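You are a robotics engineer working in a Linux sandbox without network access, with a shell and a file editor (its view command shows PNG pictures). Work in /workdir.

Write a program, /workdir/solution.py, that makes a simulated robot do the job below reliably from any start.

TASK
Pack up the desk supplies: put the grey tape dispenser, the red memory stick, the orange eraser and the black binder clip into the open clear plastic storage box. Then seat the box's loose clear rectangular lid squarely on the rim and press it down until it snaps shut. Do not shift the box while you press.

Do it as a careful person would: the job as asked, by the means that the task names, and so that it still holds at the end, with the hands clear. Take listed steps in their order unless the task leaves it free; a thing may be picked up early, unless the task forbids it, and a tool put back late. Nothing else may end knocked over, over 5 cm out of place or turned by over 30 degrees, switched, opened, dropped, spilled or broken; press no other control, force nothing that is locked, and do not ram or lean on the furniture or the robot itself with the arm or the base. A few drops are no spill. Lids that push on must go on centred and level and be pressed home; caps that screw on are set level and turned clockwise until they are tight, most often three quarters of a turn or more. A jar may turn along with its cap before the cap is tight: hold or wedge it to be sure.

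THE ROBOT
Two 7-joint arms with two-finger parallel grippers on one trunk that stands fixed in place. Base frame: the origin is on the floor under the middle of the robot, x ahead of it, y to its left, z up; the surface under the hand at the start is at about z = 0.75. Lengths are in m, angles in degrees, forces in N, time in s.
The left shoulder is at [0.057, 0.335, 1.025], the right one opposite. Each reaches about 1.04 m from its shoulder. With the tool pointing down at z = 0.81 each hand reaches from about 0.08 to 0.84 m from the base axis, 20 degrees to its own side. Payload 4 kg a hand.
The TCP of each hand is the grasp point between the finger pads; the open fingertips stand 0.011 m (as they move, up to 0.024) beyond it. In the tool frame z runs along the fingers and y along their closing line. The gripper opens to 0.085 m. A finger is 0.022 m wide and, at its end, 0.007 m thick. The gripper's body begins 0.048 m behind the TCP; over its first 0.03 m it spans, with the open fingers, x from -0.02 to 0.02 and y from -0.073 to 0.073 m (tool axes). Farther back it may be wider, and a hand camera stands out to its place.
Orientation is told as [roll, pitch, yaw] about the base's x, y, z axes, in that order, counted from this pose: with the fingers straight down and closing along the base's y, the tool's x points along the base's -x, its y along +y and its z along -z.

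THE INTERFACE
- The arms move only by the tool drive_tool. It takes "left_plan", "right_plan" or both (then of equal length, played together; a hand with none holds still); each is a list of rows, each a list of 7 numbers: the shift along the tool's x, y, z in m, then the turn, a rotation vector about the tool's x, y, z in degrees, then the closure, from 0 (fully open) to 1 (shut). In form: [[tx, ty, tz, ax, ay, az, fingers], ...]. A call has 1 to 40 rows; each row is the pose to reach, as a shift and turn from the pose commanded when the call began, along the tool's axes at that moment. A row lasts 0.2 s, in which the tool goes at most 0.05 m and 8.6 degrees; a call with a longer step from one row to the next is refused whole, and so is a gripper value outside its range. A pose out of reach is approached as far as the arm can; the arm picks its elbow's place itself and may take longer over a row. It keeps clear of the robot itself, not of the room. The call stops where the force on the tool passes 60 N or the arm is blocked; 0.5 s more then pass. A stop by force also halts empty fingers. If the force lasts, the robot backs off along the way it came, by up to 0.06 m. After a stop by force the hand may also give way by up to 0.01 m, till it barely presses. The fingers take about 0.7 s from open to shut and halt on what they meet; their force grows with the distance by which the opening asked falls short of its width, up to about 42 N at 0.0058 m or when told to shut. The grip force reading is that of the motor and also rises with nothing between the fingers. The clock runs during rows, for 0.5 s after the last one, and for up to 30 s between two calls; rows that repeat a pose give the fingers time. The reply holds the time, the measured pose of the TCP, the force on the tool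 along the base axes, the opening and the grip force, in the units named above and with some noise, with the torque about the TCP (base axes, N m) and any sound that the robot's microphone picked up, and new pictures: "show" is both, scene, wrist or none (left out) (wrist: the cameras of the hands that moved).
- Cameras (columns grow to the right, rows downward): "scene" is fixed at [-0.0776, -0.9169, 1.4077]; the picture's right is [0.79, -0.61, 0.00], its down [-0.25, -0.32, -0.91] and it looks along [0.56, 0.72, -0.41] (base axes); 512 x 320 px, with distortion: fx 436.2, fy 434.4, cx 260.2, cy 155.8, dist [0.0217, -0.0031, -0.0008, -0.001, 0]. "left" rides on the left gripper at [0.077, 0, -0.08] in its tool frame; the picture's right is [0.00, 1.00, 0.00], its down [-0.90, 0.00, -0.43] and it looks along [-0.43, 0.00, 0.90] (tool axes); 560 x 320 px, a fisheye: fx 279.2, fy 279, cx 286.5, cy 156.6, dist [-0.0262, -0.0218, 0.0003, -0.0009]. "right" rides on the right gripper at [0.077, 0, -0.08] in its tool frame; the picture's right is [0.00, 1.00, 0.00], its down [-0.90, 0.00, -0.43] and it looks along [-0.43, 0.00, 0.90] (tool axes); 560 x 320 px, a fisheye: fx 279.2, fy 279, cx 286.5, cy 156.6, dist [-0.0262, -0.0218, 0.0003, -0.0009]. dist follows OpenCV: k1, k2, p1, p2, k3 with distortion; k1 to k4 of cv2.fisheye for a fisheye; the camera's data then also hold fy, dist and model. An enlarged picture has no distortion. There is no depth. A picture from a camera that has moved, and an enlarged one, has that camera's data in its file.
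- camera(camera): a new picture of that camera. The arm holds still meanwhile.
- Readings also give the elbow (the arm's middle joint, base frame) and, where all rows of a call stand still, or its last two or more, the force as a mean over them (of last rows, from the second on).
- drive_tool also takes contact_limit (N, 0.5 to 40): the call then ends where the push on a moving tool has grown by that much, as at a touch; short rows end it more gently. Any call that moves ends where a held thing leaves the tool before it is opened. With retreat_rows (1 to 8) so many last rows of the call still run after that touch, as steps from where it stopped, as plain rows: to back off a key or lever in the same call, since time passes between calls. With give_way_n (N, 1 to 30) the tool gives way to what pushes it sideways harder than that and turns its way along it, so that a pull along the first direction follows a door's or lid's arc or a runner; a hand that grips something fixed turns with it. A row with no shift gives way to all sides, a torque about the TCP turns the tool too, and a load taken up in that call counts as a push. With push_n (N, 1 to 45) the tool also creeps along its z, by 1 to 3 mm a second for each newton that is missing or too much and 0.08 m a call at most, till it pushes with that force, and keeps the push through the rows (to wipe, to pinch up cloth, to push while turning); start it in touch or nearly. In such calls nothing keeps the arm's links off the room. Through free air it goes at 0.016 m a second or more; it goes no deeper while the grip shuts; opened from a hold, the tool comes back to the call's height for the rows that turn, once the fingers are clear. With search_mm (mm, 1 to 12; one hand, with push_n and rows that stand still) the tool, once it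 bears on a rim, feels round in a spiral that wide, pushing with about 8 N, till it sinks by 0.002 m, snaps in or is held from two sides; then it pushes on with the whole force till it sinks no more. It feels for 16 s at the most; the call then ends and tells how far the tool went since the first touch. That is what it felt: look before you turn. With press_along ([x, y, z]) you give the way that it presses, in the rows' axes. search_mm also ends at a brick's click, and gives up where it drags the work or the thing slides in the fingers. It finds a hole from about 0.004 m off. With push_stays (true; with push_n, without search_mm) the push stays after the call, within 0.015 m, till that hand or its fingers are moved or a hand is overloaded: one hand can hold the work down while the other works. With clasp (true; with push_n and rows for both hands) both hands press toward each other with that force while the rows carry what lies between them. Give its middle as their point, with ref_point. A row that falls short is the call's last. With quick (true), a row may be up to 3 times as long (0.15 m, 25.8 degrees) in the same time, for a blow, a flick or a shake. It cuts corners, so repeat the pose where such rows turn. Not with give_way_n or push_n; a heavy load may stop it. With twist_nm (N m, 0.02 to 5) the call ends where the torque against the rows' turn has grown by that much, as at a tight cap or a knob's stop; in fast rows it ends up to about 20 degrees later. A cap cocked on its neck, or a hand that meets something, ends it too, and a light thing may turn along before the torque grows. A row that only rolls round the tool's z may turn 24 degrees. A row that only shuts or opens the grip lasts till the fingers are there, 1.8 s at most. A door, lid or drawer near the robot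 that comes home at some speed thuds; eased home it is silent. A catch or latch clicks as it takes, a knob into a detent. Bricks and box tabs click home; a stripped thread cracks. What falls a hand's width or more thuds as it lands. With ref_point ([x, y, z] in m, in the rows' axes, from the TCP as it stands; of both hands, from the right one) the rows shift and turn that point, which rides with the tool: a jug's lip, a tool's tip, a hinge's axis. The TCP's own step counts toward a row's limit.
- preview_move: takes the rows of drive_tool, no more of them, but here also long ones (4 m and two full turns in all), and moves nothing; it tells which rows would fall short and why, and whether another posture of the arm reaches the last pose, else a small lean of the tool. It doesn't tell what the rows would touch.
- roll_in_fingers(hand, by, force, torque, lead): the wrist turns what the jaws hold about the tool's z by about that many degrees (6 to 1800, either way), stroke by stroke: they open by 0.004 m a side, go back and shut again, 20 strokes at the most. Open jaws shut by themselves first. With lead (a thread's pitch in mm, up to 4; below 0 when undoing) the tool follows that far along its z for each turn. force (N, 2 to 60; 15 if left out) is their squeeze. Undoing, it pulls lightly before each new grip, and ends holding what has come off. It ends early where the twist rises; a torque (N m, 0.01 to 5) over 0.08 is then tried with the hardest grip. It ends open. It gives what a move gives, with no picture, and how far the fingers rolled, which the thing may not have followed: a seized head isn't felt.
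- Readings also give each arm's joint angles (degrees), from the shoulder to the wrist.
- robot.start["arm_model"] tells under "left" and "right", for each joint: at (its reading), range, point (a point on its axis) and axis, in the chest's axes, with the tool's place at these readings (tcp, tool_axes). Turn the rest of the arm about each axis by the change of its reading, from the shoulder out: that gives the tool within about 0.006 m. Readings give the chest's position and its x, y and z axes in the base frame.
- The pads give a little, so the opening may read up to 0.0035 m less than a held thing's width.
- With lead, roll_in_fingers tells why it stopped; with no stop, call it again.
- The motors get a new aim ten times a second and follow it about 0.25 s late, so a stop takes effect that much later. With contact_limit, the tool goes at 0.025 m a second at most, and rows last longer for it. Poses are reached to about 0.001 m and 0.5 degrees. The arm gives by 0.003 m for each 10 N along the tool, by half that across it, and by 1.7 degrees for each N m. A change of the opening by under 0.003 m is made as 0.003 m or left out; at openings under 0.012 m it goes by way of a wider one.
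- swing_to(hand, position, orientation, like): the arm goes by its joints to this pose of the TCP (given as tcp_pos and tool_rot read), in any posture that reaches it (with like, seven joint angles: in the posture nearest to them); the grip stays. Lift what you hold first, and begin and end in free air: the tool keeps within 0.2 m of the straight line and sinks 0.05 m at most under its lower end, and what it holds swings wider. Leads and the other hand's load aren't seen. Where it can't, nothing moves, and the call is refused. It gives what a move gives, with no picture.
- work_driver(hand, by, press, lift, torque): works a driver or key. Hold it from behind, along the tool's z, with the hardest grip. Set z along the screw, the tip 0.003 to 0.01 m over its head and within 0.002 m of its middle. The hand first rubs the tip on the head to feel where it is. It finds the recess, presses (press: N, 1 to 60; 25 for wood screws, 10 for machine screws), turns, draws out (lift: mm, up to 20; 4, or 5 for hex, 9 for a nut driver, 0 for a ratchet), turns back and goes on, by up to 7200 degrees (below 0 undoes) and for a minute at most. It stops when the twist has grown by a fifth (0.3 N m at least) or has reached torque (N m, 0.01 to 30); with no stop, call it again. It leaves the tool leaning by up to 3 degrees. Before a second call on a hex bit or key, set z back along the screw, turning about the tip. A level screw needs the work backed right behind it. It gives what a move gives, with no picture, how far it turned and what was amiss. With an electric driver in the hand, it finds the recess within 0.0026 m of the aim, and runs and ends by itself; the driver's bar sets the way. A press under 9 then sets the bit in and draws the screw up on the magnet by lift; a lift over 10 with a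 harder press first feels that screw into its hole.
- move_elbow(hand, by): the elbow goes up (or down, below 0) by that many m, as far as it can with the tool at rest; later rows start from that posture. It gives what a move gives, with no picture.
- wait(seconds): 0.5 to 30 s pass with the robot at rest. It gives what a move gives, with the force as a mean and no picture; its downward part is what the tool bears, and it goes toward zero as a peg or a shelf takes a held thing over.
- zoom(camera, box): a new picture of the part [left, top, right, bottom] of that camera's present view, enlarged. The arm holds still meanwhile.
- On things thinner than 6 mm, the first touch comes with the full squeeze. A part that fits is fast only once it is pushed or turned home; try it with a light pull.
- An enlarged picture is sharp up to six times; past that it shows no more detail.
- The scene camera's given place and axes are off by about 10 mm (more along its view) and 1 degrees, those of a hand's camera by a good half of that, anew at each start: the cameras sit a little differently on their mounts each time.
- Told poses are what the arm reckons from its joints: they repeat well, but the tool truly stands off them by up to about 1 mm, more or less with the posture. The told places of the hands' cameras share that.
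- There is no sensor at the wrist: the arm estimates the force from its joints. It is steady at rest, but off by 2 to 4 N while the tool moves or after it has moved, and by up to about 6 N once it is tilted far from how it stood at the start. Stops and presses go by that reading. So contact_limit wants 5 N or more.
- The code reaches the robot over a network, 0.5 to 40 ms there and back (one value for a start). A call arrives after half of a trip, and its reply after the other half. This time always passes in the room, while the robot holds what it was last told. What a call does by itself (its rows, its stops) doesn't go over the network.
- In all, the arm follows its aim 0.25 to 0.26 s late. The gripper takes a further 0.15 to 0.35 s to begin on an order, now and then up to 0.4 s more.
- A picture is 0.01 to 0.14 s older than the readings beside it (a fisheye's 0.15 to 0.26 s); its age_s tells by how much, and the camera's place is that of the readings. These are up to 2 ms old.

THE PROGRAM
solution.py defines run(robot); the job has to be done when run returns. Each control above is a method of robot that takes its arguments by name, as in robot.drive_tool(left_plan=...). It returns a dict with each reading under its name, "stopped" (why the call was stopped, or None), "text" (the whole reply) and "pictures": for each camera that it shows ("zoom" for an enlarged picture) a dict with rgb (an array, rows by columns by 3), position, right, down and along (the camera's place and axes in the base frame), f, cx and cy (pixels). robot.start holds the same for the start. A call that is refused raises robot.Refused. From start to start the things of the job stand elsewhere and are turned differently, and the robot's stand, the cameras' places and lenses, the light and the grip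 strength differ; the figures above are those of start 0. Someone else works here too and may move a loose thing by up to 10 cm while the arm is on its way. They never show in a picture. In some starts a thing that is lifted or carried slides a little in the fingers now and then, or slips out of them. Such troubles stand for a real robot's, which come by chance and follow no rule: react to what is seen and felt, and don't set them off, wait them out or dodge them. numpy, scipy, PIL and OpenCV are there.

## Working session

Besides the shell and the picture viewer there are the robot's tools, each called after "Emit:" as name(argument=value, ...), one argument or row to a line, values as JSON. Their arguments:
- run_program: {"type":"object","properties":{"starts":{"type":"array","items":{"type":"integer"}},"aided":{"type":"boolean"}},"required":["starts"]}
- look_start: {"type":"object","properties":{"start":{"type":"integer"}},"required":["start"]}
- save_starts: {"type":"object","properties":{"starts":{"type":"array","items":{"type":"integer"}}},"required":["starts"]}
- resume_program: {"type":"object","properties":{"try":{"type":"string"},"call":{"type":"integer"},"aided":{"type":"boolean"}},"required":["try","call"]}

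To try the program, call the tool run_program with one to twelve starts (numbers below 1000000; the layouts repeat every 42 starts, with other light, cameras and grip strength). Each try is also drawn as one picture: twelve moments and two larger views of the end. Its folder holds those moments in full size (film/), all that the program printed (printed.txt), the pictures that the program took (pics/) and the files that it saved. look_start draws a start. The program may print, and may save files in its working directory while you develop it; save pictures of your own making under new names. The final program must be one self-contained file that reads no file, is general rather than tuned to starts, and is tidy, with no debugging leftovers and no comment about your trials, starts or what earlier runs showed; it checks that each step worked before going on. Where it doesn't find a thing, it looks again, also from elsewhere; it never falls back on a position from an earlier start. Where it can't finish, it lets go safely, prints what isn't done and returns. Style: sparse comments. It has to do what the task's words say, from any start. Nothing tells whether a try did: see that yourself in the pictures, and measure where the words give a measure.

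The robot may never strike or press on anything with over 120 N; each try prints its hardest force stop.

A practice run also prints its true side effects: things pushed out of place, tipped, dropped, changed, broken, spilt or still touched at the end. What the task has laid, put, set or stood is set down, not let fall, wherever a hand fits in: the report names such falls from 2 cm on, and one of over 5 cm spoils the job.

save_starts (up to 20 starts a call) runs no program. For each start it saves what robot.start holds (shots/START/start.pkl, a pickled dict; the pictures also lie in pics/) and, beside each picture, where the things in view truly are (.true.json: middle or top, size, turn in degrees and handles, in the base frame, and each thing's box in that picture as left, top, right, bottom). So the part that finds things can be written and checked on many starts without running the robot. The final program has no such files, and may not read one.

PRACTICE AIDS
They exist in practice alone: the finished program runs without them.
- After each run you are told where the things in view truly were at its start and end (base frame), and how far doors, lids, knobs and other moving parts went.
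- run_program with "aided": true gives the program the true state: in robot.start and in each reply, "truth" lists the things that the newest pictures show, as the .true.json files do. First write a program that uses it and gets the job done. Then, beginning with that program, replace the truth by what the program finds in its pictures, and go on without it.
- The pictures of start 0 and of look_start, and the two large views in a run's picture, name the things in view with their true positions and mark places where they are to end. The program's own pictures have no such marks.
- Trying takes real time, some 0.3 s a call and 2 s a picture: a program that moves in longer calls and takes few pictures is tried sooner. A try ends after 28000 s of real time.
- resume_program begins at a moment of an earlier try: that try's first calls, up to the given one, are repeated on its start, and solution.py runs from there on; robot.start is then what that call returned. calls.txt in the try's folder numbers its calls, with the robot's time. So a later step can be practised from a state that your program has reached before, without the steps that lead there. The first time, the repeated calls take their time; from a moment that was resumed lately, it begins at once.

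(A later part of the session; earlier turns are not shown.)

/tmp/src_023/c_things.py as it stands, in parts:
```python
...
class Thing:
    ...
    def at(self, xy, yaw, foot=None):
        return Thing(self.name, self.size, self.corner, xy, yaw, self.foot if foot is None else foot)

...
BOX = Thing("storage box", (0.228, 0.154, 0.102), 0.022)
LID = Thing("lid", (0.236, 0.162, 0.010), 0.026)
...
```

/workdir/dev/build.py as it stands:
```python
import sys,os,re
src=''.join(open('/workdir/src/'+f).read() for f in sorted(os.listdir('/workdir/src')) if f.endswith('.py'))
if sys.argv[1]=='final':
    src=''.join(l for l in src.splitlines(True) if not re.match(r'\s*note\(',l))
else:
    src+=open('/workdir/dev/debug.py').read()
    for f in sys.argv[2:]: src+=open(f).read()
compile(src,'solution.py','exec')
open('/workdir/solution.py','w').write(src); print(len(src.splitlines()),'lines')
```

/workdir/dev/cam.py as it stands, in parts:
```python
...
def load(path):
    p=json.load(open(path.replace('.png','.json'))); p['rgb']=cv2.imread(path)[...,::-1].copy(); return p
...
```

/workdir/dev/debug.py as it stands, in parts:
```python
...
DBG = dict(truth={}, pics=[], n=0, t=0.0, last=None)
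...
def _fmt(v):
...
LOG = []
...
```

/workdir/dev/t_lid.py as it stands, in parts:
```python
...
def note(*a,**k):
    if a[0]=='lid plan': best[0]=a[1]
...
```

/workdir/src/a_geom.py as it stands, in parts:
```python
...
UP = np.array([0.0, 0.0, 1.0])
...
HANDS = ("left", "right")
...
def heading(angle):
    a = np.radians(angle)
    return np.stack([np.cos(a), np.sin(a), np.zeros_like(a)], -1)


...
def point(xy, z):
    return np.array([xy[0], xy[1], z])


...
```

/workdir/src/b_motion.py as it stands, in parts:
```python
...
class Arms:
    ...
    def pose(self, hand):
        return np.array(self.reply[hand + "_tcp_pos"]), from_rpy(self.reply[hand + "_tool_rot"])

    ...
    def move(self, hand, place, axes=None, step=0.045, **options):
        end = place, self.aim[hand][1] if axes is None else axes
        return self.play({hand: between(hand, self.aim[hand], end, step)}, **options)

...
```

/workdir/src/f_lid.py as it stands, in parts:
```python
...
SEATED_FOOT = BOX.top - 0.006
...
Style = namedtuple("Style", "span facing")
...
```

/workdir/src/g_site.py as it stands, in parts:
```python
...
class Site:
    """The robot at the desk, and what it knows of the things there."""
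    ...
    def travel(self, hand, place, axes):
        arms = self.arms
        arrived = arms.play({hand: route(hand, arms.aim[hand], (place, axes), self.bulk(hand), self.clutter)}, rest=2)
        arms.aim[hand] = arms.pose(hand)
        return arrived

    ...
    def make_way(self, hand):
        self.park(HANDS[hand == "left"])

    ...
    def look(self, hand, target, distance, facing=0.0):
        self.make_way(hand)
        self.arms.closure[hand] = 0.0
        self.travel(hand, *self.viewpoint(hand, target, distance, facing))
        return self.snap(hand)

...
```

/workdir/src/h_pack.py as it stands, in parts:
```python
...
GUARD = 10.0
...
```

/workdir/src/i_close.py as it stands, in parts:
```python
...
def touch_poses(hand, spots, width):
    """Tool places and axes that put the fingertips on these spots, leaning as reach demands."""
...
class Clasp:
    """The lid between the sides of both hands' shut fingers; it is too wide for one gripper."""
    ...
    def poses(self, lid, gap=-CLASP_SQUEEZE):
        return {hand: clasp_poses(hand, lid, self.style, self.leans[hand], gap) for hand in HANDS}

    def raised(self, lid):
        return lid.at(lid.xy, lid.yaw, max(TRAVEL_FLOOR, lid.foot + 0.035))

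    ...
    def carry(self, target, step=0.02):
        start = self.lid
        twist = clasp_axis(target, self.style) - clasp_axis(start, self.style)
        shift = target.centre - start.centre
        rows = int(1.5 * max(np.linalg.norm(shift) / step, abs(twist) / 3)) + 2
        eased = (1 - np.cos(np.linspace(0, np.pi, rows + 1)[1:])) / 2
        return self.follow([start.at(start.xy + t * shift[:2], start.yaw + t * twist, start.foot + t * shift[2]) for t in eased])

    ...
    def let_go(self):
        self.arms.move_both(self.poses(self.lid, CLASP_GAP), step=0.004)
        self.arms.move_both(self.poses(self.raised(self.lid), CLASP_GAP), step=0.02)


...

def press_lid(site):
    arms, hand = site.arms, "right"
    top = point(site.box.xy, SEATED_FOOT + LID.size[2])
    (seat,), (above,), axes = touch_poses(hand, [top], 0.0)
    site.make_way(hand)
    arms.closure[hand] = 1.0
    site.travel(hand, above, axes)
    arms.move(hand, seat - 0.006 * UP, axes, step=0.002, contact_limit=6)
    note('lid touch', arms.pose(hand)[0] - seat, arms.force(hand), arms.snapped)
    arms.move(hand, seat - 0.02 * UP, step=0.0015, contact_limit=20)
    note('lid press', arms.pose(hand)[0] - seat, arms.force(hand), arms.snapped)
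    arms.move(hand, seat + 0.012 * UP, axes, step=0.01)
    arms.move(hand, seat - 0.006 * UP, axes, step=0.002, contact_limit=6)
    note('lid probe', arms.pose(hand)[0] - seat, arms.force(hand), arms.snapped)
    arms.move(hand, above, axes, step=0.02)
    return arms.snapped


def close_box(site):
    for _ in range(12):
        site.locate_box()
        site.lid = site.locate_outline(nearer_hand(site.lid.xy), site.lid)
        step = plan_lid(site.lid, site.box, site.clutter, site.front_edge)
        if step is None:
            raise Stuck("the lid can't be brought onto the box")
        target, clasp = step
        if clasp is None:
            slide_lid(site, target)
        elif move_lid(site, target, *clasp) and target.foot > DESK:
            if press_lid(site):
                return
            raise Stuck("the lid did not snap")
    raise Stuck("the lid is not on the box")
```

```bash
cd /workdir; for s in 0 1 3 8; do echo == $s; python dev/lg.py 025_start$s 0 400 | grep -A40 -m1 "outline right" | grep -E "outline|lid|clasp|SAYS" | tail -22 | cut -c1-200; done; cat runs/027_start1/calls.txt | tail -3; cat dev/lg.py
```

```text
== 0
#75 t156 outline right <storag 0.769,-0.089,76 err -0.7,1.6,0.1> 0.8491
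#111 t236 outline right <storag 0.770,-0.089,76 err -0.3,1.5,0.2> 0.8679
#114 t243 outline left <lid 0.820,0.221,90 err -0.1,1.1,0.0> 0.8545
#114 t243 lid plan 0.0143 ([0.757 0.25] 90.04 0.7500 None)
#116 t244 moved? <lid 0.820,0.220,90 err -0.3,0.0,0.0> 0.7818 0.7727 0.0011
#120 t252 TRUE box lid [0.758, 0.249, 0.755] -90 tilt 0 [0.75, 0.76]
#124 t261 outline right <storag 0.770,-0.090,76 err -0.4,1.1,0.1> 0.8679
#127 t268 outline left <lid 0.758,0.249,90 err -0.5,0.3,-0.1> 0.8364
#127 t268 lid plan 0.0200 ([0.77 -0.0899] 76.13 0.8460 (0 {'left': (21.0), 'right': (33.0)}))
#130 t276 moved? <lid 0.758,0.250,90 err -0.3,0.6,-0.0> 0.3818 0.4000 0.0005
#132 t284 clasp 0.0084 [0.7 4.5 -0.9] [0.4 -5.9 0.1] <lid 0.758,0.249,90 err -1.5,1.3,-0.1>
#133 t284 TRUE box lid [0.759, 0.248, 0.882] -90 tilt 0 [0.876, 0.888]
#133 t286 clasp 0.0087 [0.5 3.5 -1.3] [0.2 -6.9 -0.7] <lid 0.758,0.249,90 err -1.5,1.3,-0.1>
#134 t286 TRUE box lid [0.771, -0.092, 0.884] -104 tilt 1 [0.877, 0.89]
== 1
#148 t322 clasp 0.0093 [-4.5 5.6 0.8] [2.6 -2.7 -0.2] <lid 0.643,0.175,120 err 0.0,0.0,0.2>
#149 t322 TRUE box lid [0.644, 0.174, 0.755] -60 tilt 0 [0.75, 0.76]
#149 t324 clasp 0.0092 [-4.5 6.3 4.5] [2.9 -2.9 0.2] <lid 0.643,0.175,120 err -1.0,1.0,0.2>
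#154 t336 outline right <storag 0.755,-0.128,5 err -0.7,-0.0,-0.1> 0.9528
#157 t341 outline left <lid 0.642,0.177,120 err -0.9,1.5,0.2> 0.8909
#157 t341 lid plan 0.0192 ([0.755 -0.128] 4.94 0.8460 (1 {'left': (21.0), 'right': (6.0)}))
#160 t348 moved? <lid 0.643,0.177,120 err -0.3,2.2,0.1> 0.5545 0.5818 0.0011
#162 t356 clasp 0.0085 [6.3 7 -1.2] [-8.1 -4.9 3] <lid 0.642,0.177,120 err -1.9,-0.5,-0.8>
#163 t356 TRUE box lid [0.643, 0.177, 0.881] -59 tilt 1 [0.874, 0.888]
#163 t358 clasp 0.0085 [6.9 5.2 -1.1] [-7.3 -4.7 -0.2] <lid 0.642,0.177,120 err -0.9,-0.5,-0.8>
#164 t358 TRUE box lid [0.759, -0.127, 0.886] 5 tilt 1 [0.879, 0.892]
#164 t366 clasp 0.0094 [-1.8 7.8 -0.3] [1.2 -4.2 -0.4] <lid 0.755,-0.128,-175 err -3.7,-1.0,-0.1>
#165 t366 TRUE box lid [0.759, -0.127, 0.863] 5 tilt 1 [0.855, 0.87]
#165 t367 clasp 0.0093 [-0.8 7 1.1] [0.4 -5.1 -0.5] <lid 0.755,-0.128,-175 err -3.7,-1.0,-0.1>
#166 t367 TRUE box lid [0.759, -0.127, 0.856] 6 tilt 3 [0.845, 0.868]
#166 t369 clasp 0.0098 [-2.3 5.2 3.3] [-1.5 -5.1 3.3] <lid 0.755,-0.128,-175 err -3.7,-1.0,-1.1>
#171 t383 SAYS stopped in row 18 (right hand): LIMIT (r [0.761 -0.126 0.887] [0.8 1 0.5] [9 60 -23 42 22 69 -8])
#171 t383 lid touch [0.000206 7.53e- 0.00504] [0.8 1 0.5] False
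#172 t386 SAYS stopped in row 14 (right hand): LIMIT (r [0.762 -0.126 0.887] [0.2 0.3 1.3] [9 60 -23 41 22 69 -8])
#172 t386 lid press [0.000906 0.000701 0.00494] [0.2 0.3 1.3] False
#174 t389 SAYS stopped in row 8 (right hand): LIMIT (r [0.76 -0.127 0.887] [-0.3 0.6 0.6] [9 60 -23 42 22 69 -8])
#174 t389 lid probe [-0.000494 -0.000999 0.00504] [-0.3 0.6 0.6] False
== 3
#140 t297 SAYS stopped in row 9 (left hand): LIMIT (l [0.829 0.219 0.774] [-0.8 0 2.4] [16 69 24 44 -28 53 13])
#142 t298 TRUE box lid [0.753, 0.249, 0.755] -90 tilt 0 [0.75, 0.76]
#146 t307 outline right <storag 0.762,-0.096,102 err 0.4,0.2,0.5> 0.8396
#149 t313 outline left <lid 0.754,0.250,90 err 1.6,0.9,-0.1> 0.8364
#149 t313 lid plan 0.0200 ([0.762 -0.0958] 101.5 0.8460 (0 {'left': (15.0), 'right': (30.0)}))
#152 t321 moved? <lid 0.752,0.250,90 err 0.5,1.2,-0.3> 0.4000 0.4000 0.0016
#154 t329 clasp 0.0093 [-0.7 5.8 1.5] [2.7 -2 2.1] <lid 0.754,0.250,90 err 0.6,0.9,-0.1>
#155 t329 TRUE box lid [0.754, 0.25, 0.879] -90 tilt 1 [0.873, 0.886]
#155 t331 clasp 0.0091 [-0.9 5.3 0.6] [3.5 -2.4 0.4] <lid 0.754,0.250,90 err -0.4,-0.1,-0.1>
#156 t331 TRUE box lid [0.762, -0.096, 0.883] -79 tilt 1 [0.876, 0.891]
#156 t337 clasp 0.0091 [-0.4 4.5 1.1] [3.6 -3.1 1.8] <lid 0.762,-0.096,102 err 0.4,0.2,0.5>
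#157 t337 TRUE box lid [0.762, -0.097, 0.86] -79 tilt 1 [0.852, 0.868]
#157 t339 clasp 0.0089 [-0.8 4.6 1.4] [5.1 -1.8 0.7] <lid 0.762,-0.096,102 err 0.4,1.2,0.5>
#158 t339 TRUE box lid [0.762, -0.097, 0.851] -79 tilt 0 [0.846, 0.856]
#158 t341 clasp 0.0091 [-1.1 4.6 4.5] [4.2 -2.7 3] <lid 0.762,-0.096,102 err 0.4,1.2,0.5>
#159 t342 SAYS heard: snap (l [0.733 0.0418 0.872] [-0.4 -1 1.9] [43 64 53 45 -41 71 -111]) (r [0.782 -0.235 0.87] [3.2 0.4 0] [-8 51 -28 74 36 32 70])
#163 t355 SAYS stopped in row 18 (right hand): LIMIT (r [0.768 -0.0945 0.882] [1 2.2 0.6] [15 62 -13 35 12 72 -4])
#163 t355 lid touch [0.000159 -0.000531 0.000136] [1 2.2 0.6] True
#164 t358 SAYS stopped in row 14 (right hand): LIMIT (r [0.768 -0.0945 0.882] [0.2 0.7 2.2] [15 62 -13 36 12 70 -4])
#164 t358 lid press [-4.09e- -0.000531 0.000136] [0.2 0.7 2.2] True
#166 t361 SAYS stopped in row 10 (right hand): LIMIT (r [0.768 -0.093 0.882] [2.4 2.4 0.4] [15 63 -12 34 12 72 -3])
#166 t361 lid probe [0.000259 0.000969 -6.4e-] [2.4 2.4 0.4] True
== 8
#118 t278 outline right <storag 0.828,-0.086,86 err -1.0,2.1,0.3> 0.7925
#169 t386 outline right <storag 0.828,-0.086,86 err -0.7,1.7,0.3> 0.7925
#172 t392 outline left <lid 0.820,0.222,90 err 0.4,1.9,0.3> 0.8364
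205 435.0 s drive_tool
206 436.7 s drive_tool
207 436.7 s camera
import sys,re
# lg.py run from to [drop regex]
L=open(f'/workdir/runs/{sys.argv[1]}/log.txt').read().split('\n')
a,b=int(sys.argv[2]),int(sys.argv[3]); drop=sys.argv[4] if len(sys.argv)>4 else 'zzzz'
for l in L:
    m=re.match(r'#(\d+)',l)
    if (not m or a<=int(m[1])<=b) and not re.search(drop,l):
        l=l.replace('the force on the tool changed by as much as was asked; the commanded pose now lies on the row\'s line, as far along as the tool got','LIMIT').replace('drive_tool ','').replace('np.float64','')
        print(re.sub(r'(\d)e-0[4-9]',r'\1e-',re.sub(' +',' ',l))[:200])
```

```bash
cd /workdir; python dev/lg.py 025_start0 134 400 | cut -c1-170 | tail -14;  python dev/lg.py 025_start8 200 400 | cut -c1-190 | tail -42; sed -n 160,170p runs/025_start1/calls.txt
```

```text
#134 t286 TRUE box lid [0.771, -0.092, 0.884] -104 tilt 1 [0.877, 0.89]
#134 t292 clasp 0.0082 [0.7 2.9 -1.3] [-2.2 -5.8 -0.8] <lid 0.770,-0.090,76 err -1.4,2.1,0.1>
#135 t292 TRUE box lid [0.771, -0.092, 0.861] -104 tilt 1 [0.854, 0.867]
#135 t294 clasp 0.0086 [2.1 3 -0.2] [-1.2 -4.6 -0.1] <lid 0.770,-0.090,76 err -1.4,2.1,0.1>
#136 t294 TRUE box lid [0.772, -0.092, 0.854] -104 tilt 2 [0.847, 0.862]
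#136 t296 clasp 0.0086 [1.9 4.1 1.4] [0.3 -5.4 2.3] <lid 0.770,-0.090,76 err -2.4,2.1,0.1>
#137 t296 TRUE box lid [0.77, -0.092, 0.851] -105 tilt 0 [0.846, 0.856]
#141 t309 lid touch [0.000369 -9.25e- -0.000828] [-0.3 -0.6 6] False
#142 t312 SAYS heard: snap (r [0.775 -0.0885 0.88] [-5.3 -3.4 19.4] [11 62 -25 40 25 66 -10])
#142 t312 lid press [0.000869 7.45e- -0.00243] [-5.3 -3.4 19.4] True
#144 t315 lid probe [0.000369 0.000207 -0.00213] [-1.9 0.1 4.4] True

#200 t467 SAYS stopped in row 14 (right hand): LIMIT (l [0.812 0.362 0.778] [1.6 -1.1 0.9] [5 60 18 68 -32 29 -65]) (r [0.809 0.0803 0.784] [-4.7 -1.1 2] [26 79 -43 35 77 55 26])
#205 t477 outline right <storag 0.829,-0.086,86 err -0.7,1.0,0.7> 0.7642
#208 t484 outline left <lid 0.821,0.222,90 err 0.6,2.3,0.2> 0.8455
#208 t484 lid plan 0.0098 ([0.829 -0.086] 85.72 0.8460 (0 {'left': (27.0), 'right': (36.0)}))
#211 t492 moved? <lid 0.819,0.222,90 err -1.1,1.6,0.2> 0.3909 0.4000 0.0018
#212 t498 SAYS stopped in row 14 (right hand): LIMIT (l [0.813 0.362 0.776] [1.9 -1.6 0.1] [6 60 19 68 -34 30 -64]) (r [0.811 0.0815 0.784] [-3.6 0.1 2.5] [26 80 -45 34 79 56 26])
#217 t508 outline right <storag 0.829,-0.086,86 err -1.6,1.4,0.6> 0.8019
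#220 t515 outline left <lid 0.821,0.222,90 err 1.2,1.6,0.2> 0.8364
#220 t515 lid plan 0.0093 ([0.803 0.225] 90.24 0.7500 None)
#222 t516 moved? <lid 0.820,0.222,90 err 0.1,1.9,0.2> 0.7636 0.7636 0.0012
#224 t524 touch [0.00118 -0.000169 -0.000326] [-0.4 -1.5 4.9]
#226 t524 TRUE box lid [0.804, 0.223, 0.755] -90 tilt 0 [0.75, 0.76]
#230 t534 outline right <storag 0.830,-0.086,85 err -0.8,1.0,0.5> 0.7925
#233 t540 outline left <lid 0.804,0.225,90 err 0.4,1.9,0.1> 0.8455
#233 t540 lid plan 0.0146 ([0.83 -0.086] 85.48 0.8460 (0 {'left': (27.0), 'right': (36.0)}))
#236 t548 moved? <lid 0.803,0.225,90 err -1.5,2.0,0.1> 0.4000 0.4000 0.0020
#238 t556 clasp 0.0084 [1.3 3.3 0] [-1.9 -6.3 2.6] <lid 0.804,0.225,90 err 0.4,-0.1,0.1>
#239 t556 TRUE box lid [0.804, 0.224, 0.881] -90 tilt 0 [0.876, 0.887]
#239 t559 clasp 0.0082 [0.3 3.2 -1.5] [-1.5 -4.7 -1.1] <lid 0.804,0.225,90 err 0.4,0.9,0.1>
#240 t559 TRUE box lid [0.83, -0.086, 0.884] -95 tilt 1 [0.877, 0.891]
#240 t564 clasp 0.0086 [1.3 2.9 0.3] [-1.8 -1.8 1.1] <lid 0.830,-0.086,85 err 0.2,-0.0,0.5>
#241 t564 TRUE box lid [0.83, -0.087, 0.861] -95 tilt 1 [0.854, 0.868]
#241 t566 clasp 0.0086 [1.3 1.9 1.4] [-2.3 -3.2 1.7] <lid 0.830,-0.086,85 err 0.2,1.0,0.5>
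#242 t566 TRUE box lid [0.83, -0.086, 0.854] -95 tilt 2 [0.845, 0.863]
#242 t568 clasp 0.0086 [0.5 2.7 1.7] [-2.3 -4.4 5.2] <lid 0.830,-0.086,85 err 0.2,-0.0,0.5>
#247 t581 SAYS stopped in row 16 (right hand): LIMIT (r [0.83 -0.0863 0.886] [-3 -1.7 4.6] [5 70 -57 36 59 66 -18])
#247 t581 lid touch [4.02e- -0.00033 0.00301] [-3 -1.7 4.6] False
#248 t581 TRUE box lid [0.831, -0.087, 0.85] -95 tilt 0 [0.845, 0.855]
#248 t584 SAYS heard: snap (r [0.831 -0.0855 0.881] [-9.4 -3.2 21.4] [4 70 -56 37 59 64 -19])
#248 t584 lid press [0.00104 0.00047 -0.00189] [-9.4 -3.2 21.4] True
#250 t588 SAYS stopped in row 9 (right hand): LIMIT (r [0.83 -0.0852 0.881] [-0.7 -0.1 5.1] [5 70 -56 37 58 64 -18])
#250 t588 lid probe [-5.98e- 0.00077 -0.00149] [-0.7 -0.1 5.1] True

160 348.0 s camera
161 353.8 s drive_tool
162 355.8 s drive_tool
163 358.5 s drive_tool
164 365.8 s drive_tool
165 367.1 s drive_tool
166 369.2 s drive_tool
167 370.7 s drive_tool
168 371.6 s drive_tool
169 375.4 s drive_tool
170 378.7 s drive_tool
```

```bash
cd /workdir; cat > /tmp/ed.py <<'EOF'
import re
s=open('src/i_close.py').read()
i=s.index('def press_lid(site):')
s=s[:i]+'''class Presser:
    """The right hand's shut fingertips on the lid as it lies on the box."""

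    HAND, FEEL = "right", 6.0

    def __init__(self, site):
        self.site, self.arms = site, site.arms
        self.sides = heading(site.box.yaw + np.arange(0.0, 360, 90))
        middle = point(site.box.xy, SEATED_FOOT + LID.size[2])
        spots = [middle, *(middle + self.sides * np.array([[0.075], [0.05], [0.075], [0.05]]))]
        (self.middle, *self.edges), (self.above, *_), self.axes = touch_poses(self.HAND, spots, 0.0)

    def press(self, spot, force):
        """Pushes straight down and tells how far above its seat the lid stands there."""
        self.arms.move(self.HAND, spot + 0.016 * UP, self.axes, step=0.02, contact_limit=GUARD)
        self.arms.move(self.HAND, spot - 0.0003 * (force + 14) * UP, step=0.002, contact_limit=force)
        note('pressed', force, self.arms.pose(self.HAND)[0] - spot, self.arms.force(self.HAND), self.arms.snapped)
        return self.arms.pose(self.HAND)[0][2] - spot[2]

    def lift(self):
        self.arms.move(self.HAND, self.arms.pose(self.HAND)[0] + 0.016 * UP, step=0.01)

    def feel(self, spot, force=FEEL):
        rise = self.press(spot, force)
        self.lift()
        return rise

    def square_up(self):
        """A side that stands high rides on the rim; sliding the lid that way lets it drop. False if it is level."""
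        rises = np.array([self.feel(edge) for edge in self.edges])
        shift = 0.0035 * (rises - np.roll(rises, 2) > 0.0016) @ self.sides
        note('square up', rises * 1000, shift * 1000)
        if self.arms.snapped or not shift.any():
            return False
        self.press(self.middle, self.FEEL)
        grip = self.arms.pose(self.HAND)[0] - 0.002 * UP
        self.arms.move(self.HAND, grip, step=0.002)
        self.arms.move(self.HAND, grip + shift, step=0.001, rest=1)
        note('slid', self.arms.pose(self.HAND)[0] - grip, self.arms.force(self.HAND))
        self.lift()
        return True

    def shut(self):
        for attempt in range(5):
            rise = self.feel(self.middle)
            if not -0.005 < rise < 0.012:
                break
            level = (attempt or rise > 0.002) and not self.square_up()
            for force in 18, 36:
                if self.feel(self.middle, force) < 0.003 and self.arms.snapped:
                    return True
            if level:
                break
        return False


def press_lid(site):
    presser = Presser(site)
    site.make_way(presser.HAND)
    site.arms.closure[presser.HAND] = 1.0
    shut = site.travel(presser.HAND, presser.above, presser.axes) and presser.shut()
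    site.arms.move(presser.HAND, presser.above, presser.axes, step=0.02)
    return shut


'''+s[s.index('def close_box(site):'):]
open('src/i_close.py','w').write(s)
EOF
python /tmp/ed.py
cat > dev/exp_seat.py <<'EOF'


def _run(robot):
    import os
    site = Site(robot); arms = site.arms; DBG['site'] = site
    site.mounts = {k: np.array(v) for k, v in {'left': [-0.006664451028008481, 0.0015454597125369167, -0.005319459104795561, -0.7638875958227673, 0.5193311555731525, 0.0061089728856837085], 'right': [-0.0009404920843936582, -0.0015023794011967664, 0.008658269142688323, -0.5473360697114102, 0.3352637270472644, 0.13657966951699937]}.items()}
    site.box = BOX.at((0.7553, -0.128), 4.94)
    seat = LID.at(site.box.xy, site.box.yaw, SEATED_FOOT)
    site.lid = seat
    clasp = Clasp(site, Style(1, 0), {'left': np.float64(21.0), 'right': np.float64(6.0)})
    clasp.lid = clasp.raised(seat)
    arms.aim = clasp.poses(clasp.lid); arms.closure = {h: 1.0 for h in HANDS}
    rng = np.random.default_rng(int.from_bytes(os.urandom(4), 'little'))
    want = rng.uniform(2.5, 5) * heading(rng.uniform(0, 360))[:2]; yaw = rng.uniform(-0.8, 0.8)
    target = seat.at(seat.xy + (want - (3, 1)) / 1000, seat.yaw + yaw)
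    clasp.carry(target.at(target.xy, target.yaw, target.foot + 0.012), 0.012)
    clasp.carry(target.at(target.xy, target.yaw, target.foot - 0.001), 0.003)
    clasp.let_go()
    def truth():
        site.look('right', point(site.box.xy, site.box.top), 0.27); T = DBG['truth']
        return np.subtract(T['box lid']['centre'], T['storage box']['centre']) * 1000, T['box lid']['yaw'], T['storage box']['yaw'], T['box lid']['tilt'], T['storage box']['centre']
    print('want', want.round(1), round(yaw, 1), _fmt(truth()))
    print('shut', press_lid(site), _fmt(truth()))
    print('\n'.join(l[:110] for l in LOG if 'square' in l or 'slid' in l or 'pressed 18' in l or 'pressed 36' in l))
EOF
python dev/build.py dev dev/exp_seat.py
```

```text
1586 lines
```

Emit:
resume_program(
  try="025_start1",
  call=164,
  aided=true,
)

```text
start 1: the program ran to its end; ended at 595 s after 110 calls; force stops 0; side effects: none; picture: runs/028_start1/film.png
truly, at the start (base frame, m): tape dispenser middle [0.558, -0.388, 0.786], turned -157.0 degrees; storage box middle [0.756, -0.127, 0.801], turned 5.0 degrees; memory stick middle [0.698, 0.229, 0.755], turned -164.0 degrees; eraser middle [0.727, -0.288, 0.756], turned 173.0 degrees; binder clip middle [0.732, 0.126, 0.758], turned 146.0 degrees
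truly, at the end (base frame, m): tape dispenser middle [0.736, -0.166, 0.79], turned -175.0 degrees; storage box middle [0.757, -0.127, 0.801], turned 5.0 degrees; memory stick middle [0.78, -0.093, 0.759], turned 105.0 degrees; eraser middle [0.722, -0.1, 0.76], turned -85.0 degrees; binder clip middle [0.82, -0.096, 0.762], turned 92.0 degrees; box lid middle [0.766, -0.125, 0.85], turned 5.0 degrees; torn wrapper middle [1.016, -0.015, 0.757], its own corners [[0.978, -0.039, 0.751], [1.045, -0.04, 0.767], [1.054, 0.011, 0.753], [0.985, 0.013, 0.77]], 89% lying open
truly, parts that move: stapler arm turns from -22 (shut) to 0 (open) degrees: -22 at the start, -22 to -22 on the way, -22 at the end; clip box lid turns from 0 (shut) to 150 (open) degrees: -0 at the start, -0 to -0 on the way, -0 at the end; clear report folder cover flap turns from 0 (shut) to 180 (open) degrees: -0 at the start, -0 to -0 on the way, -0 at the end
want [2.1 3.4] -0.8 ([2 4 55] 5 5 3 [0.756, -0.128, 0.801])
shut False ([9 2 49] 5 5 0 [0.757, -0.127, 0.801])
#23 t416 square up [2.86 2.86 5.26 5.26] [-3.19 -3.79 0]
#27 t424 slid [-0.0032 -0.0024 0.0021] [1.2 1.9 2.7]
#30 t428 pressed 18 [0.000571 0.000547 0.00436] [-3.5 1 15.7] False
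#33 t434 pressed 36 [0.00137 0.000747 0.00426] [-4.6 -1.2 22.1] False
#49 t470 square up [2.66 2.86 5.06 5.56] [-3.19 -3.79 0]
#53 t477 slid [-0.003 -0.0046 -0.001] [0.6 1.3 0.5]
#56 t482 pressed 18 [0.00127 -5.32e-05 0.00136] [-3.2 -1.3 12.4] False
#59 t488 pressed 36 [0.00187 -5.32e-05 0.00126] [-4.7 -0.9 17.3] False
#75 t524 square up [-0.44 1.86 4.06 1.86] [-3.49 -0.301 0]
#79 t532 slid [-0.0033 -0.0006 0.0015] [0.6 1.1 -0.4]
#82 t537 pressed 18 [0.000771 0.000447 -0.00204] [-1.1 0 8.7] False
#85 t543 pressed 36 [0.000971 0.000247 -0.00214] [-4.5 -1.2 12.8] False
#101 t580 square up [-1.94 -1.84 -2.14 -1.94] [0 0 0]
#103 t586 pressed 18 [0.000271 -0.000553 -0.00204] [0.1 -0.5 6.8] False
#106 t591 pressed 36 [0.000271 -0.000253 -0.00204] [-3.9 -0.5 13.5] False
calls 110 pics 2 cpu 1
```

```bash
cd /workdir; python dev/lg.py 028_start1 0 56 'WRIST' | cut -c1-150 | head -60
```

```text
#1 t366 TRUE box lid [0.758, -0.125, 0.863] 5 tilt 1 [0.856, 0.869]
#1 t367 clasp 0.0096 [-0.8 7.1 1.3] [-0.1 -5.4 -0.3] <lid 0.754,-0.126,4 err -3.6,-0.6,-0.9>
#2 t367 TRUE box lid [0.759, -0.125, 0.856] 5 tilt 3 [0.846, 0.867]
#2 t369 clasp 0.0098 [-2.9 6.2 3.4] [-1.3 -4.7 2.9] <lid 0.754,-0.126,4 err -4.6,-0.6,-0.9>
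#10 t384 SAYS stopped in row 11 (right hand): LIMIT (r [0.758 -0.127 0.888] [0.9 1.2 0.8] [8 52 -20 61 21 48 -12])
#10 t384 pressed 6 [0.000871 0.000847 0.00506] [0.9 1.2 0.8] False
#13 t392 SAYS stopped in row 12 (right hand): LIMIT (r [0.831 -0.121 0.885] [0.2 0.7 1.2] [10 64 -20 34 20 62 -5])
#13 t392 pressed 6 [-0.00015 8.83e- 0.00286] [0.2 0.7 1.2] False
#16 t400 SAYS stopped in row 12 (right hand): LIMIT (r [0.753 -0.078 0.885] [1.6 1 1.9] [13 54 -18 57 20 51 -15])
#16 t400 pressed 6 [7.66e- -0.000268 0.00286] [1.6 1 1.9] False
#19 t407 SAYS stopped in row 10 (right hand): LIMIT (r [0.682 -0.134 0.888] [0.4 -0.2 1.6] [8 42 -18 80 20 39 -15])
#19 t407 pressed 6 [-0.000208 5.19e- 0.00526] [0.4 -0.2 1.6] False
#22 t415 SAYS stopped in row 11 (right hand): LIMIT (r [0.762 -0.178 0.888] [1.4 2.1 1] [3 51 -19 64 18 46 -6])
#22 t415 pressed 6 [0.000665 -0.000239 0.00526] [1.4 2.1 1] False
#23 t416 square up [2.86 2.86 5.26 5.26] [-3.19 -3.79 0]
#25 t421 SAYS stopped in row 10 (right hand): LIMIT (r [0.756 -0.127 0.888] [0.5 1 1.7] [9 52 -17 61 18 49 -10])
#25 t421 pressed 6 [-0.000329 0.000347 0.00506] [0.5 1 1.7] False
#27 t422 TRUE box lid [0.759, -0.126, 0.856] 5 tilt 3 [0.844, 0.868]
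#27 t424 slid [-0.0032 -0.0024 0.0021] [1.2 1.9 2.7]
#30 t428 pressed 18 [0.000571 0.000547 0.00436] [-3.5 1 15.7] False
#33 t434 pressed 36 [0.00137 0.000747 0.00426] [-4.6 -1.2 22.1] False
#36 t439 SAYS stopped in row 10 (right hand): LIMIT (r [0.757 -0.128 0.887] [0 0.7 1.5] [9 51 -16 62 17 48 -10])
#36 t439 pressed 6 [-2.9e- -0.000153 0.00496] [0 0.7 1.5] False
#39 t446 SAYS stopped in row 11 (right hand): LIMIT (r [0.831 -0.12 0.885] [0.7 0.3 1.9] [11 64 -16 33 16 63 -4])
#39 t446 pressed 6 [-0.00045 0.000588 0.00266] [0.7 0.3 1.9] False
#42 t454 SAYS stopped in row 12 (right hand): LIMIT (r [0.753 -0.0779 0.885] [0.3 0.5 0.4] [14 53 -14 58 17 50 -12])
#42 t454 pressed 6 [0.000277 -0.000168 0.00286] [0.3 0.5 0.4] False
#45 t461 SAYS stopped in row 9 (right hand): LIMIT (r [0.682 -0.134 0.888] [0.2 1.2 0.6] [9 42 -14 81 16 38 -13])
#45 t461 pressed 6 [9.24e- -9.48e- 0.00506] [0.2 1.2 0.6] False
#48 t469 SAYS stopped in row 10 (right hand): LIMIT (r [0.76 -0.178 0.888] [-0.4 0.5 1.6] [4 50 -16 64 15 46 -4])
#48 t469 pressed 6 [-0.000835 -0.000439 0.00556] [-0.4 0.5 1.6] False
#49 t470 square up [2.66 2.86 5.06 5.56] [-3.19 -3.79 0]
#51 t475 SAYS stopped in row 10 (right hand): LIMIT (r [0.757 -0.127 0.888] [0.5 0.7 0.7] [10 51 -14 62 15 47 -9])
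#51 t475 pressed 6 [-0.000129 0.000747 0.00506] [0.5 0.7 0.7] False
#53 t476 TRUE box lid [0.759, -0.127, 0.853] 5 tilt 2 [0.845, 0.862]
#53 t477 slid [-0.003 -0.0046 -0.001] [0.6 1.3 0.5]
#56 t482 pressed 18 [0.00127 -5.32e- 0.00136] [-3.2 -1.3 12.4] False
```

```bash
cd /workdir; python dev/lg.py 028_start1 53 120 'WRIST|SAYS' | cut -c1-150 | head -40; python - <<'EOF'
import pickle
d=pickle.load(open('runs/028_start1/pics.pkl','rb'))
print(d['pics'][-1]['truth']['box lid']); print(d['pics'][-1]['truth']['storage box'])
EOF
```

```text
#53 t476 TRUE box lid [0.759, -0.127, 0.853] 5 tilt 2 [0.845, 0.862]
#53 t477 slid [-0.003 -0.0046 -0.001] [0.6 1.3 0.5]
#56 t482 pressed 18 [0.00127 -5.32e- 0.00136] [-3.2 -1.3 12.4] False
#59 t488 pressed 36 [0.00187 -5.32e- 0.00126] [-4.7 -0.9 17.3] False
#62 t493 pressed 6 [0.000871 -0.000553 0.00186] [0.3 0.8 2.3] False
#65 t500 pressed 6 [-0.00015 0.000488 -0.00044] [0.2 0.7 1] False
#68 t508 pressed 6 [0.000277 -6.75e- 0.00186] [-0.9 -0.1 0.7] False
#71 t516 pressed 6 [0.000492 -0.000295 0.00406] [-1.1 0.6 1.2] False
#74 t524 pressed 6 [0.000565 0.000561 0.00186] [0.3 1.8 1.8] False
#75 t524 square up [-0.44 1.86 4.06 1.86] [-3.49 -0.301 0]
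#77 t527 TRUE box lid [0.764, -0.126, 0.85] 5 tilt 0 [0.845, 0.855]
#77 t530 pressed 6 [-0.000529 4.68e- 0.00046] [1 0.7 -0.9] False
#79 t532 slid [-0.0033 -0.0006 0.0015] [0.6 1.1 -0.4]
#82 t537 pressed 18 [0.000771 0.000447 -0.00204] [-1.1 0 8.7] False
#85 t543 pressed 36 [0.000971 0.000247 -0.00214] [-4.5 -1.2 12.8] False
#88 t548 pressed 6 [0.000471 -5.32e- -0.00204] [1.1 0.6 3.1] False
#91 t555 pressed 6 [0.00035 8.83e- -0.00194] [0.7 1.8 3.6] False
#94 t563 pressed 6 [-0.000123 3.25e- -0.00184] [-0.8 0.6 3.4] False
#97 t571 pressed 6 [0.000392 -0.000695 -0.00214] [-0.3 -0.5 4.1] False
#100 t579 pressed 6 [-3.46e- -0.000439 -0.00194] [0.2 -0.3 4.3] False
#101 t580 square up [-1.94 -1.84 -2.14 -1.94] [0 0 0]
#103 t586 pressed 18 [0.000271 -0.000553 -0.00204] [0.1 -0.5 6.8] False
#106 t591 pressed 36 [0.000271 -0.000253 -0.00204] [-3.9 -0.5 13.5] False

{'name': 'box lid', 'centre': [0.766, -0.125, 0.85], 'size': [0.236, 0.162, 0.01], 'yaw': 5.0, 'tilt': 0, 'foot_top_z': [0.845, 0.855]}
{'name': 'storage box', 'centre': [0.757, -0.127, 0.801], 'size': [0.228, 0.154, 0.102], 'yaw': 5.0, 'tilt': 0, 'foot_top_z': [0.75, 0.852]}
```

```bash
cd /workdir; cat > /tmp/ed.py <<'EOF'
s=open('src/i_close.py').read()
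i,j=s.index('class Presser:'),s.index('def press_lid(site):')
s=s[:i]+'''class Presser:
    """The right hand's shut fingertips on the lid as it lies on the box."""

    HAND, FEEL, GIVE_PER_NEWTON = "right", 5.0, 0.001

    def __init__(self, site):
        self.arms = site.arms
        self.sides = heading(site.box.yaw + np.arange(0.0, 360, 90))
        middle = point(site.box.xy, SEATED_FOOT + LID.size[2])
        spots = [middle, *(middle + self.sides * np.array([[0.075], [0.05], [0.075], [0.05]]))]
        (self.middle, *self.edges), (self.above, *_), self.axes = touch_poses(self.HAND, spots, 0.0)

    def press(self, spot, force=FEEL, drag=None):
        """Pushes straight down, draws the lid along if asked, and tells how far above its seat it stands there."""
        arms, hand = self.arms, self.HAND
        arms.move(hand, spot + 0.014 * UP, self.axes, step=0.02, contact_limit=GUARD)
        arms.move(hand, spot - (0.002 + self.GIVE_PER_NEWTON * force) * UP, step=0.002, contact_limit=force)
        touch = arms.pose(hand)[0]
        note('pressed', force, touch - spot, arms.force(hand), arms.snapped)
        if drag is not None:
            arms.move(hand, touch - 0.009 * UP, step=0.003)
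            arms.move(hand, touch - 0.009 * UP + drag, step=0.001, rest=1)
            note('slid', arms.pose(hand)[0] - touch, arms.force(hand))
        arms.move(hand, point(arms.aim[hand][0], spot[2] + 0.016), step=0.01)
        return touch[2] - spot[2]

    def square_up(self):
        """A side that stands high rides on the rim, and drops when the lid is drawn that way. True once it lies level."""
        for _ in range(4):
            rises = np.array([self.press(edge) for edge in self.edges])
            way = (rises - np.roll(rises, 2) > 0.0016) @ self.sides
            note('square up', rises * 1000, way)
            if self.arms.snapped or not way.any():
                return rises.mean() < 0.003
            self.press(self.middle - 0.025 * way, drag=0.006 * way)
        return False

    def push_home(self):
        return any(self.press(self.middle, force) < 0.003 and self.arms.snapped for force in (20, 38))

    def shut(self):
        rise = self.press(self.middle)
        if not -0.005 < rise < 0.012:
            return False
        return (rise < 0.001 and self.push_home()) or (self.square_up() and self.push_home())


'''+s[j:]
open('src/i_close.py','w').write(s)
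EOF
python /tmp/ed.py; sed -i "s/ or 'pressed 18' in l or 'pressed 36' in l/ or 'pressed 20' in l or 'pressed 38' in l or 'TRUE' in l/" dev/exp_seat.py; python dev/build.py dev dev/exp_seat.py
```

```text
1577 lines
```

Emit:
resume_program(
  try="025_start1",
  call=164,
  aided=true,
)

```text
start 1: the program ran to its end; ended at 465 s after 46 calls; force stops 0; side effects: none; picture: runs/029_start1/film.png
truly, at the start (base frame, m): tape dispenser middle [0.558, -0.388, 0.786], turned -157.0 degrees; storage box middle [0.756, -0.127, 0.801], turned 5.0 degrees; memory stick middle [0.698, 0.229, 0.755], turned -164.0 degrees; eraser middle [0.727, -0.288, 0.756], turned 173.0 degrees; binder clip middle [0.732, 0.126, 0.758], turned 146.0 degrees
truly, at the end (base frame, m): tape dispenser middle [0.737, -0.165, 0.79], turned -175.0 degrees; storage box middle [0.758, -0.126, 0.801], turned 5.0 degrees; memory stick middle [0.781, -0.091, 0.759], turned 105.0 degrees; eraser middle [0.723, -0.098, 0.76], turned -85.0 degrees; binder clip middle [0.822, -0.094, 0.762], turned 92.0 degrees; box lid middle [0.758, -0.126, 0.851], turned 5.0 degrees; torn wrapper middle [1.016, -0.015, 0.757], its own corners [[0.978, -0.039, 0.751], [1.045, -0.04, 0.767], [1.054, 0.011, 0.753], [0.985, 0.013, 0.77]], 89% lying open
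truly, parts that move: stapler arm turns from -22 (shut) to 0 (open) degrees: -22 at the start, -22 to -22 on the way, -22 at the end
want [-2.5 -3.1] 0.5 ([-3 -3 55] 6 5 3 [0.756, -0.128, 0.801])
shut True ([0 0 50] 5 5 0 [0.758, -0.126, 0.801])
#1 t366    TRUE box lid [0.753, -0.131, 0.863] 6 tilt 1 [0.856, 0.869]
#2 t367    TRUE box lid [0.754, -0.131, 0.857] 6 tilt 0 [0.851, 0.863]
#23 t414 square up [5.36 5.36 2.76 2.86] [0.91 1.08 0]
#27 t419    TRUE binder clip [0.821, -0.094, 0.762] 92 tilt 0 [0.754, 0.771]
#27 t419    TRUE box lid [0.758, -0.128, 0.853] 6 tilt 3 [0.844, 0.862]
#27 t422 slid [0.0048 0.0038 -0.0023] [-2.6 -2.8 8.2]
#30 t427    TRUE box lid [0.758, -0.126, 0.851] 5 tilt 0 [0.846, 0.856]
#40 t454 square up [-0.44 -0.34 -0.34 -0.54] [0 0 0]
#42 t461 pressed 20 [0.00127 -5.32e-05 -0.00034] [0.6 1.2 2.4] True
calls 46 pics 2 cpu 0
```

Emit:
resume_program(
  try="025_start1",
  call=164,
  aided=true,
)

```text
start 1: the program ran to its end; ended at 464 s after 46 calls; force stops 0; side effects: none; picture: runs/030_start1/film.png
truly, at the start (base frame, m): tape dispenser middle [0.558, -0.388, 0.786], turned -157.0 degrees; storage box middle [0.756, -0.127, 0.801], turned 5.0 degrees; memory stick middle [0.698, 0.229, 0.755], turned -164.0 degrees; eraser middle [0.727, -0.288, 0.756], turned 173.0 degrees; binder clip middle [0.732, 0.126, 0.758], turned 146.0 degrees
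truly, at the end (base frame, m): tape dispenser middle [0.737, -0.165, 0.79], turned -175.0 degrees; storage box middle [0.758, -0.126, 0.801], turned 5.0 degrees; memory stick middle [0.781, -0.091, 0.759], turned 105.0 degrees; eraser middle [0.723, -0.099, 0.76], turned -85.0 degrees; binder clip middle [0.821, -0.094, 0.762], turned 92.0 degrees; box lid middle [0.757, -0.126, 0.851], turned 5.0 degrees; torn wrapper middle [1.016, -0.015, 0.757], its own corners [[0.978, -0.039, 0.751], [1.045, -0.04, 0.767], [1.054, 0.011, 0.753], [0.985, 0.013, 0.77]], 89% lying open
truly, parts that move: stapler arm turns from -22 (shut) to 0 (open) degrees: -22 at the start, -22 to -22 on the way, -22 at the end
want [ 0.3 -2.6] -0.2 ([0 -2 53] 5 5 2 [0.756, -0.128, 0.801])
shut True ([-1 0 50] 5 5 0 [0.758, -0.126, 0.801])
#1 t366    TRUE box lid [0.756, -0.131, 0.862] 5 tilt 1 [0.856, 0.869]
#2 t367    TRUE box lid [0.757, -0.13, 0.854] 5 tilt 2 [0.845, 0.862]
#23 t415 square up [1.96 4.26 1.96 -0.44] [-0.0861 0.996 0]
#27 t422 slid [0.001 0.0019 -0.0006] [-1.3 -4.2 10.7]
#28 t422    TRUE box lid [0.756, -0.126, 0.851] 5 tilt 0 [0.846, 0.856]
#40 t454 square up [-0.44 -0.44 -0.24 -0.34] [0 0 0]
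#42 t460 pressed 20 [0.000671 0.000247 -0.00044] [-0.1 0.8 2.7] True
calls 46 pics 2 cpu 0
```

Emit:
resume_program(
  try="025_start1",
  call=164,
  aided=true,
)

```text
start 1: the program ran to its end; ended at 465 s after 46 calls; force stops 0; side effects: none; picture: runs/031_start1/film.png
truly, at the start (base frame, m): tape dispenser middle [0.558, -0.388, 0.786], turned -157.0 degrees; storage box middle [0.756, -0.127, 0.801], turned 5.0 degrees; memory stick middle [0.698, 0.229, 0.755], turned -164.0 degrees; eraser middle [0.727, -0.288, 0.756], turned 173.0 degrees; binder clip middle [0.732, 0.126, 0.758], turned 146.0 degrees
truly, at the end (base frame, m): tape dispenser middle [0.736, -0.166, 0.79], turned -175.0 degrees; storage box middle [0.758, -0.127, 0.801], turned 5.0 degrees; memory stick middle [0.78, -0.092, 0.759], turned 105.0 degrees; eraser middle [0.722, -0.1, 0.76], turned -85.0 degrees; binder clip middle [0.821, -0.096, 0.762], turned 92.0 degrees; box lid middle [0.757, -0.127, 0.851], turned 5.0 degrees; torn wrapper middle [1.016, -0.015, 0.757], its own corners [[0.978, -0.039, 0.751], [1.045, -0.04, 0.767], [1.054, 0.011, 0.753], [0.985, 0.013, 0.77]], 89% lying open
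truly, parts that move: stapler arm turns from -22 (shut) to 0 (open) degrees: -22 at the start, -22 to -22 on the way, -22 at the end
want [3.6 2.9] 0.6 ([3 2 55] 6 5 3 [0.756, -0.127, 0.801])
shut True ([-1 0 50] 5 5 0 [0.758, -0.127, 0.801])
#1 t366    TRUE box lid [0.76, -0.125, 0.863] 6 tilt 1 [0.856, 0.869]
#2 t367    TRUE box lid [0.76, -0.125, 0.857] 6 tilt 1 [0.851, 0.863]
#23 t414 square up [2.86 2.86 5.46 5.46] [-0.91 -1.08 0]
#27 t421    TRUE box lid [0.759, -0.126, 0.856] 6 tilt 3 [0.844, 0.868]
#27 t424 slid [-0.0032 -0.003 -0.0002] [2.5 3.7 8.3]
#28 t424    TRUE box lid [0.755, -0.128, 0.851] 5 tilt 0 [0.846, 0.856]
#40 t454 square up [-0.44 -0.44 -0.24 -0.44] [0 0 0]
#42 t461 pressed 20 [0.00167 0.000447 -0.00044] [0.8 2.1 1.8] True
calls 46 pics 2 cpu 0
```

Emit:
resume_program(
  try="025_start1",
  call=164,
  aided=true,
)

```text
start 1: the program ran to its end; ended at 465 s after 46 calls; force stops 0; side effects: none; picture: runs/032_start1/film.png
truly, at the start (base frame, m): tape dispenser middle [0.558, -0.388, 0.786], turned -157.0 degrees; storage box middle [0.756, -0.127, 0.801], turned 5.0 degrees; memory stick middle [0.698, 0.229, 0.755], turned -164.0 degrees; eraser middle [0.727, -0.288, 0.756], turned 173.0 degrees; binder clip middle [0.732, 0.126, 0.758], turned 146.0 degrees
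truly, at the end (base frame, m): tape dispenser middle [0.736, -0.166, 0.79], turned -175.0 degrees; storage box middle [0.757, -0.127, 0.801], turned 5.0 degrees; memory stick middle [0.78, -0.093, 0.759], turned 105.0 degrees; eraser middle [0.722, -0.1, 0.76], turned -85.0 degrees; binder clip middle [0.82, -0.096, 0.762], turned 92.0 degrees; box lid middle [0.757, -0.127, 0.851], turned 5.0 degrees; torn wrapper middle [1.016, -0.015, 0.757], its own corners [[0.978, -0.039, 0.751], [1.045, -0.04, 0.767], [1.054, 0.011, 0.753], [0.985, 0.013, 0.77]], 89% lying open
truly, parts that move: stapler arm turns from -22 (shut) to 0 (open) degrees: -22 at the start, -22 to -22 on the way, -22 at the end
want [2.8 0.6] -0.4 ([2 1 53] 5 5 2 [0.756, -0.128, 0.801])
shut True ([0 0 50] 5 5 0 [0.757, -0.127, 0.801])
#1 t366    TRUE box lid [0.759, -0.127, 0.862] 5 tilt 1 [0.856, 0.869]
#2 t367    TRUE box lid [0.759, -0.127, 0.853] 5 tilt 2 [0.845, 0.862]
#23 t415 square up [-0.54 1.96 4.16 1.96] [-0.996 -0.0861 0]
#27 t422    TRUE box lid [0.758, -0.127, 0.853] 5 tilt 2 [0.845, 0.862]
#27 t424 slid [-0.0032 -0.0004 0] [3 1.9 8.9]
#28 t424    TRUE box lid [0.756, -0.128, 0.851] 5 tilt 0 [0.846, 0.856]
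#40 t455 square up [-0.54 -0.24 -0.34 -0.44] [0 0 0]
#42 t461 pressed 20 [0.000971 0.000147 -0.00024] [0.8 1.1 2.5] True
calls 46 pics 2 cpu 0
```

Emit:
resume_program(
  try="025_start1",
  call=164,
  aided=true,
)

```text
start 1: the program ran to its end; ended at 463 s after 46 calls; force stops 0; side effects: none; picture: runs/033_start1/film.png
truly, at the start (base frame, m): tape dispenser middle [0.558, -0.388, 0.786], turned -157.0 degrees; storage box middle [0.756, -0.127, 0.801], turned 5.0 degrees; memory stick middle [0.698, 0.229, 0.755], turned -164.0 degrees; eraser middle [0.727, -0.288, 0.756], turned 173.0 degrees; binder clip middle [0.732, 0.126, 0.758], turned 146.0 degrees
truly, at the end (base frame, m): tape dispenser middle [0.736, -0.166, 0.79], turned -175.0 degrees; storage box middle [0.757, -0.127, 0.801], turned 5.0 degrees; memory stick middle [0.78, -0.092, 0.759], turned 105.0 degrees; eraser middle [0.722, -0.1, 0.76], turned -85.0 degrees; binder clip middle [0.821, -0.095, 0.762], turned 92.0 degrees; box lid middle [0.757, -0.127, 0.851], turned 5.0 degrees; torn wrapper middle [1.016, -0.015, 0.757], its own corners [[0.978, -0.039, 0.751], [1.045, -0.04, 0.767], [1.054, 0.011, 0.753], [0.985, 0.013, 0.77]], 89% lying open
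truly, parts that move: stapler arm turns from -22 (shut) to 0 (open) degrees: -22 at the start, -22 to -22 on the way, -22 at the end
want [ 3.8 -2.2] 0.1 ([4 -2 55] 6 5 3 [0.756, -0.128, 0.801])
shut True ([0 0 50] 5 5 0 [0.757, -0.127, 0.801])
#1 t366    TRUE box lid [0.76, -0.13, 0.863] 6 tilt 1 [0.856, 0.869]
#2 t367    TRUE box lid [0.76, -0.13, 0.857] 6 tilt 1 [0.85, 0.864]
#23 t413 square up [3.06 5.46 5.46 2.76] [-1.08 0.91 0]
#27 t419    TRUE box lid [0.758, -0.127, 0.853] 5 tilt 2 [0.845, 0.862]
#27 t421 slid [-0.0038 0.0033 -0.0021] [2.7 -1.1 7.4]
#28 t421    TRUE box lid [0.756, -0.128, 0.851] 5 tilt 0 [0.846, 0.856]
#40 t453 square up [-0.64 -0.54 -0.24 -0.54] [0 0 0]
#42 t459 pressed 20 [0.00177 -5.32e-05 -0.00034] [0.1 0.3 2.9] True
calls 46 pics 2 cpu 0
```

Emit:
resume_program(
  try="025_start1",
  call=164,
  aided=true,
)

```text
start 1: the program ran to its end; ended at 463 s after 46 calls; force stops 0; side effects: none; picture: runs/034_start1/film.png
truly, at the start (base frame, m): tape dispenser middle [0.558, -0.388, 0.786], turned -157.0 degrees; storage box middle [0.756, -0.127, 0.801], turned 5.0 degrees; memory stick middle [0.698, 0.229, 0.755], turned -164.0 degrees; eraser middle [0.727, -0.288, 0.756], turned 173.0 degrees; binder clip middle [0.732, 0.126, 0.758], turned 146.0 degrees
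truly, at the end (base frame, m): tape dispenser middle [0.736, -0.166, 0.79], turned -175.0 degrees; storage box middle [0.757, -0.127, 0.801], turned 5.0 degrees; memory stick middle [0.78, -0.093, 0.759], turned 105.0 degrees; eraser middle [0.722, -0.1, 0.76], turned -85.0 degrees; binder clip middle [0.82, -0.096, 0.762], turned 92.0 degrees; box lid middle [0.757, -0.127, 0.851], turned 5.0 degrees; torn wrapper middle [1.016, -0.015, 0.757], its own corners [[0.978, -0.039, 0.751], [1.045, -0.04, 0.767], [1.054, 0.011, 0.753], [0.985, 0.013, 0.77]], 89% lying open
truly, parts that move: stapler arm turns from -22 (shut) to 0 (open) degrees: -22 at the start, -22 to -22 on the way, -22 at the end
want [ 1.9 -2.8] -0.4 ([2 -3 55] 5 5 3 [0.756, -0.128, 0.801])
shut True ([0 0 50] 5 5 0 [0.757, -0.127, 0.801])
#1 t366    TRUE box lid [0.758, -0.131, 0.862] 5 tilt 1 [0.856, 0.869]
#2 t367    TRUE box lid [0.758, -0.131, 0.857] 5 tilt 1 [0.849, 0.864]
#23 t413 square up [2.76 5.36 5.36 2.96] [-1.08 0.91 0]
#27 t419    TRUE box lid [0.756, -0.127, 0.851] 5 tilt 0 [0.846, 0.856]
#27 t421 slid [-0.0042 0.0041 -0.0038] [0.9 -0.4 5.7]
#40 t453 square up [-0.44 -0.54 -0.44 -0.34] [0 0 0]
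#42 t459 pressed 20 [0.000171 -0.000153 -0.00054] [0 0 2.8] True
calls 46 pics 2 cpu 0
```

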